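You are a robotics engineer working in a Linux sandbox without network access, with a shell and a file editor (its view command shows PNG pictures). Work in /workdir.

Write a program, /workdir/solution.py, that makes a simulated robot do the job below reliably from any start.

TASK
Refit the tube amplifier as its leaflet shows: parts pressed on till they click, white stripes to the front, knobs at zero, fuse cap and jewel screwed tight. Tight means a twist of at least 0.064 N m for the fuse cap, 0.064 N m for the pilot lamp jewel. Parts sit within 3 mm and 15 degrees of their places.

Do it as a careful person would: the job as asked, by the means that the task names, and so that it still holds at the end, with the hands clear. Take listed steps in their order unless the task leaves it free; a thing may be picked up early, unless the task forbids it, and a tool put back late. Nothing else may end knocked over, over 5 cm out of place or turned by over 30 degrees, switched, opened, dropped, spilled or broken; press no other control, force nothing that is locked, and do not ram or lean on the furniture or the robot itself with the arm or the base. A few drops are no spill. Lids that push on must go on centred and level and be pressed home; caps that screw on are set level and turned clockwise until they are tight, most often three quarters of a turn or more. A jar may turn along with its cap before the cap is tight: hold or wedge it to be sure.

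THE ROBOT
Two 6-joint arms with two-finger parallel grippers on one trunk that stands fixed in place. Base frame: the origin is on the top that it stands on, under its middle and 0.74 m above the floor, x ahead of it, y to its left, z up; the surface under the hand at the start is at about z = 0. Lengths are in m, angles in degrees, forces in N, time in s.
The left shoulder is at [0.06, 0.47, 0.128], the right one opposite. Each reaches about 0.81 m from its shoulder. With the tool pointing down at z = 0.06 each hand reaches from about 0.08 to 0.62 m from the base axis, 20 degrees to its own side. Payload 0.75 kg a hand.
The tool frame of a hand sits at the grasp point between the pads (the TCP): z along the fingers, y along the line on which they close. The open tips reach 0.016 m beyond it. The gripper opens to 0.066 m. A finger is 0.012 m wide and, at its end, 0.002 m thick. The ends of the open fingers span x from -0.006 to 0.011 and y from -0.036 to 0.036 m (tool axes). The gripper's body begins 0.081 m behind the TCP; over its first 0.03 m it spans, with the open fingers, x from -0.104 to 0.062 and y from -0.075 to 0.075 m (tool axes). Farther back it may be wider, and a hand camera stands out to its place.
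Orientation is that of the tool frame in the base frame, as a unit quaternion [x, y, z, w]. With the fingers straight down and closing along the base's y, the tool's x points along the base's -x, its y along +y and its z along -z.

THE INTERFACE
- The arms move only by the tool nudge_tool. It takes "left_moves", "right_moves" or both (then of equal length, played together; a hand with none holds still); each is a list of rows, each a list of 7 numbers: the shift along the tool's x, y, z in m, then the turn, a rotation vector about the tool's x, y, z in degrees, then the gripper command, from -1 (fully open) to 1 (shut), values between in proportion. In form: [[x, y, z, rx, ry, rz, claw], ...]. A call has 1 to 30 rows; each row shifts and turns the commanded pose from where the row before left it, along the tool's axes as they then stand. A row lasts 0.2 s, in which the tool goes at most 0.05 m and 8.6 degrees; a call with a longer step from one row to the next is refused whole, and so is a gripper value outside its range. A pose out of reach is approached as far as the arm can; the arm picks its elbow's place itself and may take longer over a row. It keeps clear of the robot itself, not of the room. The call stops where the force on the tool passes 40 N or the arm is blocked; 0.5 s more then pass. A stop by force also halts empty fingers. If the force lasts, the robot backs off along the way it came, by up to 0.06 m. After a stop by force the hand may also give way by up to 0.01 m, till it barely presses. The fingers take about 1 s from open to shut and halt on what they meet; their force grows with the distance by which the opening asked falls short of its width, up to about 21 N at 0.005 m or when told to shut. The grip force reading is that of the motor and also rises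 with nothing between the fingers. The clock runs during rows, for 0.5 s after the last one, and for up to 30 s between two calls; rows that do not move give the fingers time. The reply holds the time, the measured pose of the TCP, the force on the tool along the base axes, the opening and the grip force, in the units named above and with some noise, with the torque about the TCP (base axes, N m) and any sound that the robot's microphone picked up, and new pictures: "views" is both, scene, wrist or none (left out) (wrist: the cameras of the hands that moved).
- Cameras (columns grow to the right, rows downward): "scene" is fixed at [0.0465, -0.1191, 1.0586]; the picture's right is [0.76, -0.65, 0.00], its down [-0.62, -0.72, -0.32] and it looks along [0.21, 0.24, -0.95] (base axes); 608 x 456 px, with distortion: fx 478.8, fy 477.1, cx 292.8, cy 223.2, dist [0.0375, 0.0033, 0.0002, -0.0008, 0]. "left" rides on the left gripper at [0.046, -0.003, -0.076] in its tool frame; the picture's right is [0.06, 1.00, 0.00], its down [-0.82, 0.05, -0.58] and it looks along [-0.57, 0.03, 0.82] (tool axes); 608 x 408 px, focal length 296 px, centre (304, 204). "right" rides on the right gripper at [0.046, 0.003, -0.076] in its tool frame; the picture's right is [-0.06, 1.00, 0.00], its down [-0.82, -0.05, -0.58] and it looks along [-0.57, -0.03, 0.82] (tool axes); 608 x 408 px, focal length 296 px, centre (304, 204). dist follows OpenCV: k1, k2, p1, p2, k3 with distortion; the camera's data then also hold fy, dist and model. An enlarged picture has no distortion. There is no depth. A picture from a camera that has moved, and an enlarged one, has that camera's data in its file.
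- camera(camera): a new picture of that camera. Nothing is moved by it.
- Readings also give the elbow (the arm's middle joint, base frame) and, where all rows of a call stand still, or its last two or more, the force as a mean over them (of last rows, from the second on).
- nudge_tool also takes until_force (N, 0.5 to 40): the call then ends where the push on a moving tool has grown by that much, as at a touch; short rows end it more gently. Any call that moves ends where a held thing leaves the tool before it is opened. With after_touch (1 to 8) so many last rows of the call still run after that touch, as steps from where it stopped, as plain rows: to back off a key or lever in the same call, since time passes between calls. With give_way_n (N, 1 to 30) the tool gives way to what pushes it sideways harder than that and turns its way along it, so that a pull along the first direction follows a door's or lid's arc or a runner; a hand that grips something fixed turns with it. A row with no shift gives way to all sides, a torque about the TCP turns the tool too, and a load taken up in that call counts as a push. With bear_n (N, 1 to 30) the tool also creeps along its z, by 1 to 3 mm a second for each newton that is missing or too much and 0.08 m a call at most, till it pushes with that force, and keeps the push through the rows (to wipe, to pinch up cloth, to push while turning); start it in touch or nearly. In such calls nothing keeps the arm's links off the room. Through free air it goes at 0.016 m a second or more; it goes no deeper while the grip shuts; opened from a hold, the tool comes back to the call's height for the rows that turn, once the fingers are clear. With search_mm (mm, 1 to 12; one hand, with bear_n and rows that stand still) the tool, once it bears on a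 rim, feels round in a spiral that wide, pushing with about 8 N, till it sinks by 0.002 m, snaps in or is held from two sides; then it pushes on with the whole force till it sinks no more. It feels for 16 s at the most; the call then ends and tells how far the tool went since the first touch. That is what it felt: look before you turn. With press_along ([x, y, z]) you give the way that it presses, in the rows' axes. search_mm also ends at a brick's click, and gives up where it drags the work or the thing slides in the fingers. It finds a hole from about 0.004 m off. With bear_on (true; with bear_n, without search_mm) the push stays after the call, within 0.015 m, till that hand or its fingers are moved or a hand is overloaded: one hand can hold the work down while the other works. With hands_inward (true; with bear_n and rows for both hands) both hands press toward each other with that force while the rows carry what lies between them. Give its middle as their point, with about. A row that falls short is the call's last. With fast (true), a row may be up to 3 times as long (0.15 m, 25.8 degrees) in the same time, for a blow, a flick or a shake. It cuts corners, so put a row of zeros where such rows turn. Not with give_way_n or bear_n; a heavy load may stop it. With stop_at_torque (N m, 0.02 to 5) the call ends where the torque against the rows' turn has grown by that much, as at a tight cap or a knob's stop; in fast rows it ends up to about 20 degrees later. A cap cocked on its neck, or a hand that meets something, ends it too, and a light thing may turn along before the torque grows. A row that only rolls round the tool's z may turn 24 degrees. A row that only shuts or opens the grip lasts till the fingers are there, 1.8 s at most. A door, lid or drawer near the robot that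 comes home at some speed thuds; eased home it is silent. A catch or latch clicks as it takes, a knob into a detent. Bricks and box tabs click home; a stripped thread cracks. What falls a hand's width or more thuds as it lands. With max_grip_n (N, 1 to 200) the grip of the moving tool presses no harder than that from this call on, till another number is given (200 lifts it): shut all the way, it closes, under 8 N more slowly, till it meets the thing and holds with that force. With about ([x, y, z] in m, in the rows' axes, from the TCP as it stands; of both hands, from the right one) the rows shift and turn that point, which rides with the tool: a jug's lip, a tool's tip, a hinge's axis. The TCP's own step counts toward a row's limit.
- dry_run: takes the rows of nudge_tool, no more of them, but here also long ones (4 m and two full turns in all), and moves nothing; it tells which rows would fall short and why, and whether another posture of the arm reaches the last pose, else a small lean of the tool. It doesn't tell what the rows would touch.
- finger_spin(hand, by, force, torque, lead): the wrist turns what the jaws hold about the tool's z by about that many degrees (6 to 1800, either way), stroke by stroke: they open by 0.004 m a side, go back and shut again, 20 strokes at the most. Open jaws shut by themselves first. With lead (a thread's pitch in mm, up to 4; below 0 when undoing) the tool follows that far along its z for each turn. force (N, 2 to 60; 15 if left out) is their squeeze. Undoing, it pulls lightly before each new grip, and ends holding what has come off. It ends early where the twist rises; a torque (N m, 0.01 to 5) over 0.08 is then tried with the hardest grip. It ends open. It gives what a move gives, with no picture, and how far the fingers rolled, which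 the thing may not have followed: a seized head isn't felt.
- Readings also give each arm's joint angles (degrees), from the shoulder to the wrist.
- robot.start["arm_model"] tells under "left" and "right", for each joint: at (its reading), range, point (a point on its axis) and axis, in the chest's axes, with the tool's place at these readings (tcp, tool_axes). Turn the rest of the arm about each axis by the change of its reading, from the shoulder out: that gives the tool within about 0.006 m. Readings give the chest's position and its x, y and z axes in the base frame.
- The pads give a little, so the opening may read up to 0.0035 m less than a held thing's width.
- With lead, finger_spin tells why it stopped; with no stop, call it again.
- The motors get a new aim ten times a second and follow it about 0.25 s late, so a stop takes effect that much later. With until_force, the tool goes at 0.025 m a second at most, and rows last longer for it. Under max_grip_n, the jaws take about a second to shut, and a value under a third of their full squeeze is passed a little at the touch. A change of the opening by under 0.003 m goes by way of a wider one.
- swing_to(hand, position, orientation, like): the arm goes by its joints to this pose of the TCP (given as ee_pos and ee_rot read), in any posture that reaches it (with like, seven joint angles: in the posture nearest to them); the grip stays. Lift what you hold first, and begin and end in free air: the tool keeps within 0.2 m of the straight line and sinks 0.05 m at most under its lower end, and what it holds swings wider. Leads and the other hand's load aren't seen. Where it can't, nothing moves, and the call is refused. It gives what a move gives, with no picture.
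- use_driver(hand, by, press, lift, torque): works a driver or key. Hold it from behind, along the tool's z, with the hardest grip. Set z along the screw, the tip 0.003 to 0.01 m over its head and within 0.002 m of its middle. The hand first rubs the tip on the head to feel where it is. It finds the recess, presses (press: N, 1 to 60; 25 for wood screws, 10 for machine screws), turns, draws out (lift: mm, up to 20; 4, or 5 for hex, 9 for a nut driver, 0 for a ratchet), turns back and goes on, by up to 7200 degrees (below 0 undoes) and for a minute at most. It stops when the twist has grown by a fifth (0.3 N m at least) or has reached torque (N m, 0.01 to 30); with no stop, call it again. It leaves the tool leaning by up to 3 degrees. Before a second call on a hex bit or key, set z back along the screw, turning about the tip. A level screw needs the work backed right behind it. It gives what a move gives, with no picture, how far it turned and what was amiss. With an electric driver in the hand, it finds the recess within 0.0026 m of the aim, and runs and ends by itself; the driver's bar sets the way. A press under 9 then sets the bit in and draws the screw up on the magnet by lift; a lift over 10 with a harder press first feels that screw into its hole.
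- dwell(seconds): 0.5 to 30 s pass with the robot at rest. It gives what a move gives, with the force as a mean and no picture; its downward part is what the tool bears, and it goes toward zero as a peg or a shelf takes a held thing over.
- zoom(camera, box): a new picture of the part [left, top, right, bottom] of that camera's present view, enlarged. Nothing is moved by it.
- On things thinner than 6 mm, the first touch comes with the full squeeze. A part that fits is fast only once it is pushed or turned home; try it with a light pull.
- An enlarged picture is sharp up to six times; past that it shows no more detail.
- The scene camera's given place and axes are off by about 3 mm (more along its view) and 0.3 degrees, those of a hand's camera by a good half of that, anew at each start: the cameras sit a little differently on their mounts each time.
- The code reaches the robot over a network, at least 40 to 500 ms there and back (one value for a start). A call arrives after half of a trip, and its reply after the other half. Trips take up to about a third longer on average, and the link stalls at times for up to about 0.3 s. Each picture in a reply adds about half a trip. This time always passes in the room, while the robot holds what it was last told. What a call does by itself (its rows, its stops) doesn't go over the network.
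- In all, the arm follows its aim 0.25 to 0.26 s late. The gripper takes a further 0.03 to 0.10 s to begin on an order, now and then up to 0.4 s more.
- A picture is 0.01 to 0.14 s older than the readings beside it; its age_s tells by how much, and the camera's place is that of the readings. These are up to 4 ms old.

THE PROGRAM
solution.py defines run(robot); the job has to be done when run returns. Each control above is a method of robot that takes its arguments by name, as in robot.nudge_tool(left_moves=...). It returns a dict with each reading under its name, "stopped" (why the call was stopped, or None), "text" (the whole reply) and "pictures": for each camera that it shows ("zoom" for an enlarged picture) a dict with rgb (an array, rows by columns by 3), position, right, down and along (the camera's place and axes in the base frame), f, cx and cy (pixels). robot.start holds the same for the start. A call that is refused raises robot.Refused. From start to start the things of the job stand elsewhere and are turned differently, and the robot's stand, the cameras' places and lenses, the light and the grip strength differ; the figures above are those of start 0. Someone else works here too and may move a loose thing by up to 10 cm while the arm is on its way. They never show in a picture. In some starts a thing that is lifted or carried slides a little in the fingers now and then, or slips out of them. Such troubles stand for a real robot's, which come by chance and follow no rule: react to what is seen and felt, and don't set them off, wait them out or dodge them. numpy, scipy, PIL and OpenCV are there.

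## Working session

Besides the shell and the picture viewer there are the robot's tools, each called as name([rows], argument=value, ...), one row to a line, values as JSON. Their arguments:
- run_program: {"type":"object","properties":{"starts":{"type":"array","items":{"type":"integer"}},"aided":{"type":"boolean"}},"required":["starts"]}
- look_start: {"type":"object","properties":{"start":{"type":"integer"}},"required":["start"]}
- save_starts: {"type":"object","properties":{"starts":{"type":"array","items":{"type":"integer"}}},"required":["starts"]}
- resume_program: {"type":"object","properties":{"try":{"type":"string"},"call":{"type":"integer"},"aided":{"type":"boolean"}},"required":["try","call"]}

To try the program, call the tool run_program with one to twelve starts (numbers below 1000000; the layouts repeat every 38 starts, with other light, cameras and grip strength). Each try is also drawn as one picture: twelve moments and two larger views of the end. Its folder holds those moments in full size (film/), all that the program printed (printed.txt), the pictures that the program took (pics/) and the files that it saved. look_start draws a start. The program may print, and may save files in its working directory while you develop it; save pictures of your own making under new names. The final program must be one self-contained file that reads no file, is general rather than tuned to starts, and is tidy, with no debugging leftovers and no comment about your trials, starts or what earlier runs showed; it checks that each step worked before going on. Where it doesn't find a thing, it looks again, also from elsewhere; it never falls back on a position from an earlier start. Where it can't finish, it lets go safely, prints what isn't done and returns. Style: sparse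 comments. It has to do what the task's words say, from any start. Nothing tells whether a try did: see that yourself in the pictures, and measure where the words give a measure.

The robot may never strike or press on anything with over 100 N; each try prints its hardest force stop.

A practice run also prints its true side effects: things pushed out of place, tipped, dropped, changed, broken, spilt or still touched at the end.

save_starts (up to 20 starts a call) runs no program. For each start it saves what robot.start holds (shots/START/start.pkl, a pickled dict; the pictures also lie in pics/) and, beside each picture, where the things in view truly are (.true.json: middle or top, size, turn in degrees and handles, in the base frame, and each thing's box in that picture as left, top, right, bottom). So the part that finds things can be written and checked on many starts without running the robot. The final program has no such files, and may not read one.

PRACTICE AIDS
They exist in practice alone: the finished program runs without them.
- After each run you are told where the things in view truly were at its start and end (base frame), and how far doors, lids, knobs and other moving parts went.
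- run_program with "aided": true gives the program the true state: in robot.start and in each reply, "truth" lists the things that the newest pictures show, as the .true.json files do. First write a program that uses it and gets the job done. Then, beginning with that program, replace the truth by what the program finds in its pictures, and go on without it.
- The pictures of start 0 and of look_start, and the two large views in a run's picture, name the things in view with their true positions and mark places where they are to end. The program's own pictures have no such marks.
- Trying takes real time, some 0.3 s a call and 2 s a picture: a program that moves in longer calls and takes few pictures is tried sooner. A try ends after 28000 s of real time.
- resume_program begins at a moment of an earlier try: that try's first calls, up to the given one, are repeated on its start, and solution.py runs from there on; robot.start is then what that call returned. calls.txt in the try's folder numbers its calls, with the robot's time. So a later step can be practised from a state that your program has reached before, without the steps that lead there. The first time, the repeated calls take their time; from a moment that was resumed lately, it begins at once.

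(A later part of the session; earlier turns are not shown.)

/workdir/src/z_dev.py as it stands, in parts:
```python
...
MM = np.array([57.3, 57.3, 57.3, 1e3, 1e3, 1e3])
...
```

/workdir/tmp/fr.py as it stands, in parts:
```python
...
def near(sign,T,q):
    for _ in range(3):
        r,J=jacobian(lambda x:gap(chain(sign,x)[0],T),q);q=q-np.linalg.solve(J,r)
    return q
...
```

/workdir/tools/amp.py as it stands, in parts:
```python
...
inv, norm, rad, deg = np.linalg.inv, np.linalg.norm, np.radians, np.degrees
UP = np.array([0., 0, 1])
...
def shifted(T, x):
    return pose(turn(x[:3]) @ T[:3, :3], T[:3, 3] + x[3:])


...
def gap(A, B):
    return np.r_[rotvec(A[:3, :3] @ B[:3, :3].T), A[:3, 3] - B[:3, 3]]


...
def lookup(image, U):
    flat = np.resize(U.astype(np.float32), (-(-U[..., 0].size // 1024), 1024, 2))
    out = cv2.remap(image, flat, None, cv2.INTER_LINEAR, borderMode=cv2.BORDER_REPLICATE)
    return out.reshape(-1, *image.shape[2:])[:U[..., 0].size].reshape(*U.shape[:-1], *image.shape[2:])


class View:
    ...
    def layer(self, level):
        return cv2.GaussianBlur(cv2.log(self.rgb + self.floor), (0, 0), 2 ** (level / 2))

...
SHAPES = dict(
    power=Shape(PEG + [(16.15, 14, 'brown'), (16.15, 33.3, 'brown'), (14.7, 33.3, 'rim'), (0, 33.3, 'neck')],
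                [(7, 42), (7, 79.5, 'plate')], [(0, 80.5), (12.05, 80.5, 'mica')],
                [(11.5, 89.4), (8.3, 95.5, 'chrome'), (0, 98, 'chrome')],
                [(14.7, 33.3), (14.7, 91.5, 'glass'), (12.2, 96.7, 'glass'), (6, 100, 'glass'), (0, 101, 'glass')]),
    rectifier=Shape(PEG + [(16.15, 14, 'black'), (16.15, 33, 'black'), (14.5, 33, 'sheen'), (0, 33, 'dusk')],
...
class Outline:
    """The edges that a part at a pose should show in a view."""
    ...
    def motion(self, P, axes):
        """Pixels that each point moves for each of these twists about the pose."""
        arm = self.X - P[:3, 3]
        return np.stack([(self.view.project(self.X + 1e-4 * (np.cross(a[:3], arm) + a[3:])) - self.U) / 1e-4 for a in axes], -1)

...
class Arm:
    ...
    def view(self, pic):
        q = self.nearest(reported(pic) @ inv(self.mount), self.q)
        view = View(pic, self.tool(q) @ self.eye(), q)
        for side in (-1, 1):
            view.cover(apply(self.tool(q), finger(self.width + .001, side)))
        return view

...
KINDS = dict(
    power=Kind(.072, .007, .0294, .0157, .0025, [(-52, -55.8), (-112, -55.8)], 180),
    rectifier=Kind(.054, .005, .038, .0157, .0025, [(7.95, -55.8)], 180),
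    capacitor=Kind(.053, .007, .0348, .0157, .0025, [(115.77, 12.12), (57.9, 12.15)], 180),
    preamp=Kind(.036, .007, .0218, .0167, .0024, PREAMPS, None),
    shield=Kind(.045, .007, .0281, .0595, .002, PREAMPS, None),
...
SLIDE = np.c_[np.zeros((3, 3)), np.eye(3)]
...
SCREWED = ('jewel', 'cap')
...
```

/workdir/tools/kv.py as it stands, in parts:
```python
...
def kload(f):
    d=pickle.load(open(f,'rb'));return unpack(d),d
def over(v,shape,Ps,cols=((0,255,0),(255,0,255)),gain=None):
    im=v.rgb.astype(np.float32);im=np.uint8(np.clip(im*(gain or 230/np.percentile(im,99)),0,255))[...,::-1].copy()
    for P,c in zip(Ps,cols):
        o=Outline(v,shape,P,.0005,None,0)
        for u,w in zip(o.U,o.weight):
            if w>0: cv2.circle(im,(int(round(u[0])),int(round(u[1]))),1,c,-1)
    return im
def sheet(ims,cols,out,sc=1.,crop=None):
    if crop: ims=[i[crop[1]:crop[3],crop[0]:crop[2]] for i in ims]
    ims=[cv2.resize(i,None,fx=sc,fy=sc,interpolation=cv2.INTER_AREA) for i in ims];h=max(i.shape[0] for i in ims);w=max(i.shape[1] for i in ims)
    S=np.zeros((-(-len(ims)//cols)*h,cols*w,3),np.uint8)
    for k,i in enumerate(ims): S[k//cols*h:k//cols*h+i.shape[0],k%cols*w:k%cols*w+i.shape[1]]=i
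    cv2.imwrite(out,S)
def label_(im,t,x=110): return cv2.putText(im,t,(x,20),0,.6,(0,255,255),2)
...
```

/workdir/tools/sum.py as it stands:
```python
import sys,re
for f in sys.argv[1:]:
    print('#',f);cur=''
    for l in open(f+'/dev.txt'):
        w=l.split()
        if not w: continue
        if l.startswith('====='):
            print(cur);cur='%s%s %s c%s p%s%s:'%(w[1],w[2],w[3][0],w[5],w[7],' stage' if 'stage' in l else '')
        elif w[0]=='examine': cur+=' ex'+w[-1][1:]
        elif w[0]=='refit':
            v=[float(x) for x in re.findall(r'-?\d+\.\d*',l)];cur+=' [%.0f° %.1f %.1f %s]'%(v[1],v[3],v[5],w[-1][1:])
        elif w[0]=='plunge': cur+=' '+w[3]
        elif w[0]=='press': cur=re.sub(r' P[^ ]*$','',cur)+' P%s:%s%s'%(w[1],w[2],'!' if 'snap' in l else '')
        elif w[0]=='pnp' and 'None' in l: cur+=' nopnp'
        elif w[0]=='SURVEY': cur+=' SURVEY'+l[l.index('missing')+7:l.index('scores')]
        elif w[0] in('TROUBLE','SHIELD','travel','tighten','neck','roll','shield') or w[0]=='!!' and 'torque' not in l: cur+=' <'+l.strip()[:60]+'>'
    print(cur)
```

```bash
cd /workdir
grep -A30 "=== jewel 0 left" runs/027_start76/dev.txt | cut -c1-110 | grep -v pnp; grep -B1 -A3 "pnp None" runs/027_start76/dev.txt | head -3; python - <<'EOF'
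import sys; sys.path.insert(0,'/workdir/tools')
from kv import *
F=['runs/027_start76/k033_wide.pkl','runs/027_start80/k113_wide.pkl']
print(sorted(glob.glob('runs/027_start76/k03*')),sorted(glob.glob('runs/027_start80/k11*')))
ims=[kload(f)[0].rgb[...,::-1] for f in F]+[cv2.imread('runs/024_start91/f40.png')]
f=glob.glob('runs/014_start15/*.png');print(len(f),sorted(x[17:-4] for x in f))
sheet(ims,3,'tmp/a.png')
EOF
```

```text
===== jewel 0 left cost 3.8 pitch 0 [ 0.16 -0.    0.  ]  t 2698
examine jewel [-2.92 -2.57  2.51] score 0.36
grip jewel w 22.7 [-0.04  0.05  0.36  0.52  0.37 -0.87]
refit [ 0.    0.    0.    1.39 -0.03 -2.05] score 0.34
hover [ 0.12  0.34  0.17 -0.32  0.08 29.81]
hover [-0.13 -0.09 -0.35 -0.75  0.02 21.2 ]
hover [ 0.31 -0.23 -0.43 -0.94  0.17 10.84]
neck depth -0.7
roll range 50.0 29.999999999999996
stroke 49 True [ 0.81 -2.65  3.8 ] w 21.8 0.03 
  !! t2802  heard: pop
stroke 129 True [-0.42  1.33 11.97] w 21.9 -0.03 heard: pop
stroke 209 True [-1.22  2.87 10.01] w 21.9 0.01 heard: pop
stroke 289 True [-0.26  0.49  8.47] w 22.2 0.05 heard: pop
stroke 368 True [-0.83  2.24  9.99] w 21.8 -0.01 heard: pop
stroke 448 True [-1.01  2.75 11.75] w 21.8 0.04 heard: pop
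stroke 528 True [ 0.68 -1.64  8.2 ] w 21.8 0.0 heard: pop
stroke 607 True [-0.73  2.15  7.27] w 21.8 0.01 heard: pop
stroke 686 True [-0.35  0.25  9.42] w 22.1 -0.01 heard: pop
stroke 766 True [ 0.54 -1.46  4.89] w 21.8 -0.01 heard: pop
stroke 846 True [ 0.3  -0.59 10.25] w 21.8 0.04 heard: pop
stroke 925 True [-0.94  1.87  7.21] w 21.8 0.01 heard: pop
  !! t2922 stopped in row 11 (left hand): the torque grew by the amount asked; the commanded pose is now the m
stroke 1002 False [ 0.52 -1.22  5.44] w 21.8 -0.08 heard: pop
  !! t2930 stopped in row 4 (left hand): the torque grew by the amount asked; the commanded pose is now the me
tighten 2.4 False -0.05 heard: pop
check jewel [ 0.9  -0.08 -0.79] score 0.35  heard: pop
===== cap 0 right cost 4.4 pitch 0 [ 0.4  -0.21  0.  ]  t 2743
examine cap [ 0.46 -0.84 -0.74] score 0.57
pnp [ 0.93 -1.45  0.53]
pnp None
refit [-0.   -0.11 -0.   -0.36 -0.21  0.93] score 0.53
['runs/027_start76/k030_survey.pkl', 'runs/027_start76/k031_ex_capacitor.pkl', 'runs/027_start76/k032_wide.pkl', 'runs/027_start76/k033_wide.pkl', 'runs/027_start76/k034_held_capacitor.pkl', 'runs/027_start76/k035_held_capacitor.pkl', 'runs/027_start76/k036_wide.pkl', 'runs/027_start76/k037_wide.pkl', 'runs/027_start76/k038_held_capacitor.pkl', 'runs/027_start76/k039_held_capacitor.pkl'] ['runs/027_start80/k110_done_bulb.pkl', 'runs/027_start80/k111_ex_fuse.pkl', 'runs/027_start80/k112_wide.pkl', 'runs/027_start80/k113_wide.pkl', 'runs/027_start80/k114_held_fuse.pkl', 'runs/027_start80/k115_held_fuse.pkl', 'runs/027_start80/k116_wide.pkl', 'runs/027_start80/k117_wide.pkl', 'runs/027_start80/k118_held_fuse.pkl', 'runs/027_start80/k119_held_fuse.pkl']
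65 ['bulb1', 'bulb2', 'cap0', 'cap1', 'fcap0', 'fcap1', 'fcap2', 'film', 'fuse0', 'fuse_pre0', 'fuse_pre1', 'fuse_rec1', 'fuse_rec2', 'jew0', 'jew1', 'jew2', 'knob_fcap0', 'knob_fcap1', 'knob_fcap2', 'knob_jew0', 'knob_jew1', 'knob_jew2', 'leafleft-20', 'leafleft-40', 'leafright10', 'leafright40', 'pow0', 'pow1', 'pow2', 'pre0', 'pre1', 'pre2_pow2', 'pre_fuse0', 'pre_pow2', 'pre_rec2', 'pw2_pow2', 'pw2_rec0', 'pw2_rec1', 'rec0', 'rec1', 'rec2', 'rec_pow2', 'rec_rec2', 'shield_jew0', 'shield_jew1', 'shield_jew2', 'w_bulb1', 'w_bulb2', 'w_cap0', 'w_cap1', 'w_fcap0', 'w_fcap1', 'w_fcap2', 'w_fuse0', 'w_jew0', 'w_jew1', 'w_jew2', 'w_pow0', 'w_pow1', 'w_pow2', 'w_pre0', 'w_pre1', 'w_rec0', 'w_rec1', 'w_rec2']
```

View /workdir/tmp/a.png

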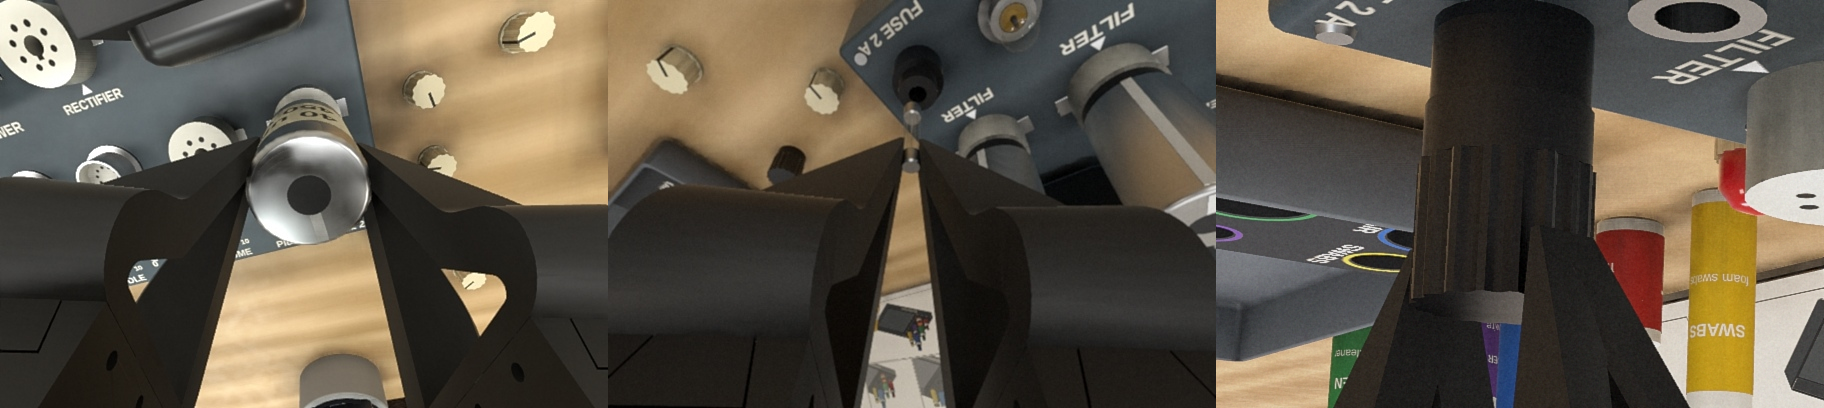

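```bash
cd /workdir && cat > tmp/nf.py <<'EOF'
import sys; sys.path.insert(0,'/workdir/tools')
from kv import *
EPS=.035;LAM=0.;FINE=.00015;PRI=.012
@lru_cache(16)
def crests(view,level,spread):
    sigma=2**(level/2);L=view.layer(level)
    gx,gy=(cv2.Sobel(L,-1,i,1-i,scale=sigma/3.2) for i in(1,0))
    one=np.ones((1,3));xx,yy,xy=(cv2.transform(a*b,one) for a,b in((gx,gx),(gy,gy),(gx,gy)))
    n=2*round(1.5*sigma)+1
    F=np.dstack([xx-yy,2*xy])/(cv2.dilate(xx+yy,np.ones((n,n)))+EPS**2)[...,None]
    if spread>sigma*.5: F=cv2.GaussianBlur(F,(0,0),spread)*np.float32(np.hypot(spread,.7*sigma)/(.7*sigma))
    return F
class O2(Outline):
    def score(self,shifts):
        v=self.view;level=round(2*np.log2(max(FINE*self.scale,.9)))
        F=lookup(crests(v,level,round(.5*self.width*2)/2),self.U+shifts);nx,ny=self.normal.T
        s=np.minimum(F[...,0]*(nx*nx-ny*ny)+F[...,1]*(2*nx*ny),1.)@self.w2
        return s+LAM*Outline.score(self,shifts) if LAM else s
def fit2(views,shape,P,axes,ground=None,lowest=0.,widths=(.0008,.0004,.0003)):
    axes,x=np.array(axes,float),np.zeros(len(axes))
    for level,width in enumerate(widths):
        Q=shifted(P,x@axes);outlines=[O2(v,shape,Q,width,ground,lowest) for v in views]
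        for o in outlines: o.w2=np.where(o.weight>0,np.maximum(o.weight,.6),0)
        total=sum(o.w2.sum() for o in outlines)
        if total<3: return P,0.
        moves=[o.motion(Q,axes) for o in outlines]
        J=np.concatenate([np.einsum('nik,ni->nk',m,o.normal)*np.sqrt(o.w2/total)[:,None]/o.width for m,o in zip(moves,outlines)])
        values,basis=np.linalg.eigh(J.T@J);last=level==len(widths)-1
        step=np.minimum((.2 if last else .5)/np.sqrt(np.abs(values)+1e-9),.6)
        reach=np.ceil(1.6/step).astype(int) if level==0 else np.full(len(x),3)
        grid=np.stack(np.meshgrid(*[np.arange(-n,n+1)*s for n,s in zip(reach,step)]),-1).reshape(-1,len(x))@basis.T
        grid=grid[norm(grid+x,axis=1)<(1.7 if level==0 else 2.5)]
        score=np.concatenate([sum(o.score((g@m.reshape(-1,len(x)).T).reshape(len(g),-1,2)) for m,o in zip(moves,outlines)) for g in np.array_split(grid,len(grid)//1000+1)])/total
        rank=score-PRI*((grid+x)**2).sum(1);near=np.exp((rank-rank.max())/(.008 if last else 1e-6));x=x+near@grid/near.sum()
    return shifted(P,x@axes),float(score[rank.argmax()])
def held_axes(kind,G):
    ax=list(SLIDE*[[.002],[.0007],[.003]])
    if kind not in SCREWED: ax.append(.05*np.r_[0,1,0,np.cross([0,1,0],G[:3,3]-UP*KINDS[kind].depth)])
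    return ax
def pairs(run='027'):
    for dd in sorted(glob.glob(f'/workdir/runs/{run}_*')):
        F=sorted(glob.glob(dd+'/k*'));fresh=False
        for a,b in zip(F,F[1:]):
            if '_ex_' in a: fresh=True
            if fresh and '_held_' in a:
                fresh=False
                if '_held_' in b: yield a,b
if __name__=='__main__':
    R={};t0=time.time();ims=[]
    for a,b in pairs():
        o=[]
        for f in(a,b):
            v,d=kload(f);k=d['kind'];v.open[:]=1
            P,s=fit2([v],SHAPES[k],d['P0'],held_axes(k,d['P0']));o.append(np.r_[(gap(P,d['P0'])*MM)[[1,3,4,5]],s])
        R.setdefault(k,[]).append(o)
        if k in sys.argv[1:]: ims.append(label_(over(v,SHAPES[k],[P]),f.split('start')[1][:7]+' %.2f'%s))
    for k,o in R.items():
        o=np.array(o);print('%-10s n%d'%(k,len(o)),'mean',o.mean((0,1)),'sd',o.std((0,1)),'diff',np.abs(o[:,0]-o[:,1]).mean(0)[:4],'maxdx %.1f'%np.abs(o[:,0,1]-o[:,1,1]).max())
    print(time.time()-t0)
    if ims: sheet(ims[:12],4,'tmp/a.png',1,crop=(130,0,480,340))
EOF
python tmp/nf.py preamp
```

```text
power      n8 mean [ 0.05  0.42  0.31 -0.62  0.46] sd [0.24 0.35 0.3  0.39 0.06] diff [0.12 0.18 0.02 0.17] maxdx 1.2
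rectifier  n3 mean [ 0.09  0.46  0.26 -0.59  0.43] sd [0.1  0.04 0.14 0.26 0.02] diff [0.15 0.04 0.03 0.24] maxdx 0.1
capacitor  n7 mean [ 0.17 -0.06  0.18  0.13  0.65] sd [0.39 0.75 0.55 0.57 0.16] diff [0.26 0.39 0.03 0.14] maxdx 1.8
preamp     n12 mean [-0.32  0.21  0.26 -1.29  0.56] sd [0.76 0.74 0.19 0.31 0.05] diff [0.3  0.21 0.01 0.13] maxdx 0.6
shield     n11 mean [-0.18  0.6  -0.   -1.    0.71] sd [0.38 1.03 0.25 1.27 0.1 ] diff [0.03 0.04 0.01 0.03] maxdx 0.1
bulb       n4 mean [-0.13  0.07  0.2  -0.29  0.71] sd [0.27 0.79 0.18 0.41 0.06] diff [0.27 0.07 0.01 0.1 ] maxdx 0.2
fuse       n3 mean [ 0.14 -0.54  0.22  0.27  0.55] sd [0.14 0.21 0.18 0.74 0.04] diff [0.08 0.12 0.03 0.3 ] maxdx 0.3
jewel      n3 mean [ 0.   -0.54 -0.35 -1.    0.55] sd [0.   0.41 0.44 1.71 0.02] diff [0.   0.05 0.03 0.09] maxdx 0.1
cap        n2 mean [ 0.   -0.47  0.05 -0.71  0.36] sd [0.   1.18 0.14 0.99 0.02] diff [0.   0.3  0.14 0.39] maxdx 0.5
knob       n24 mean [ 0.62  0.34 -0.12 -0.77  0.38] sd [0.91 0.98 0.42 0.85 0.07] diff [0.75 0.4  0.11 0.53] maxdx 3.4
7.341054439544678
```

View /workdir/tmp/a.png

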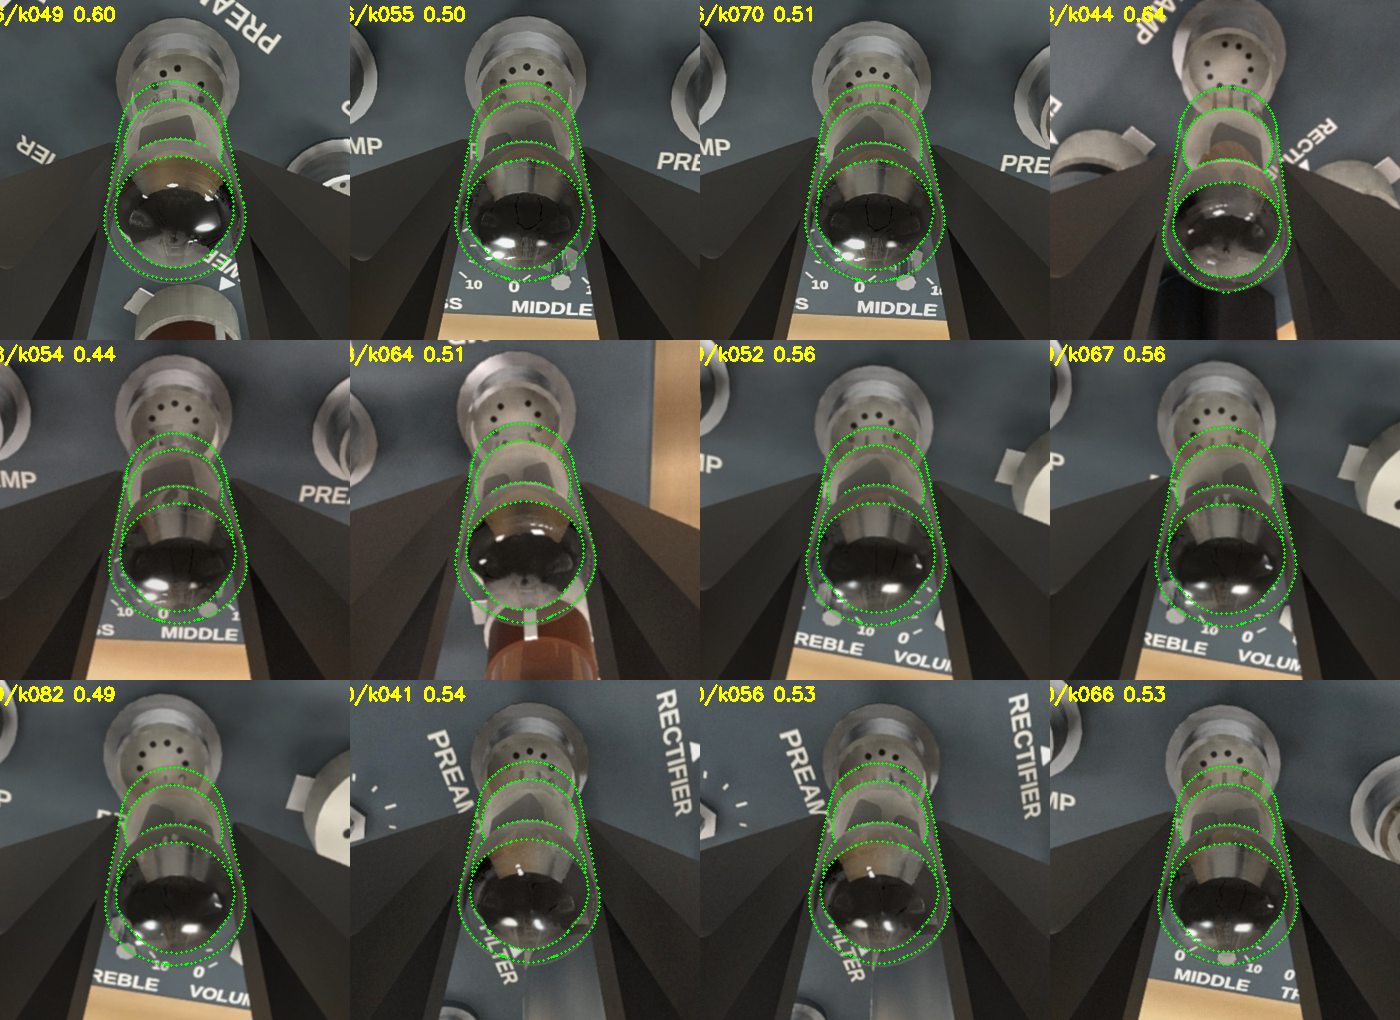

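```bash
cd /workdir; wc -l src/*.py
```

```text
  134 src/a_geom.py
  232 src/b_print.py
   94 src/b_shape.py
   98 src/b_sight.py
  155 src/b_spot.py
  198 src/c_arm.py
  119 src/d_cell.py
  183 src/e_bench.py
   94 src/f_plan.py
  317 src/g_job.py
   32 src/z_dev.py
 1656 total
```

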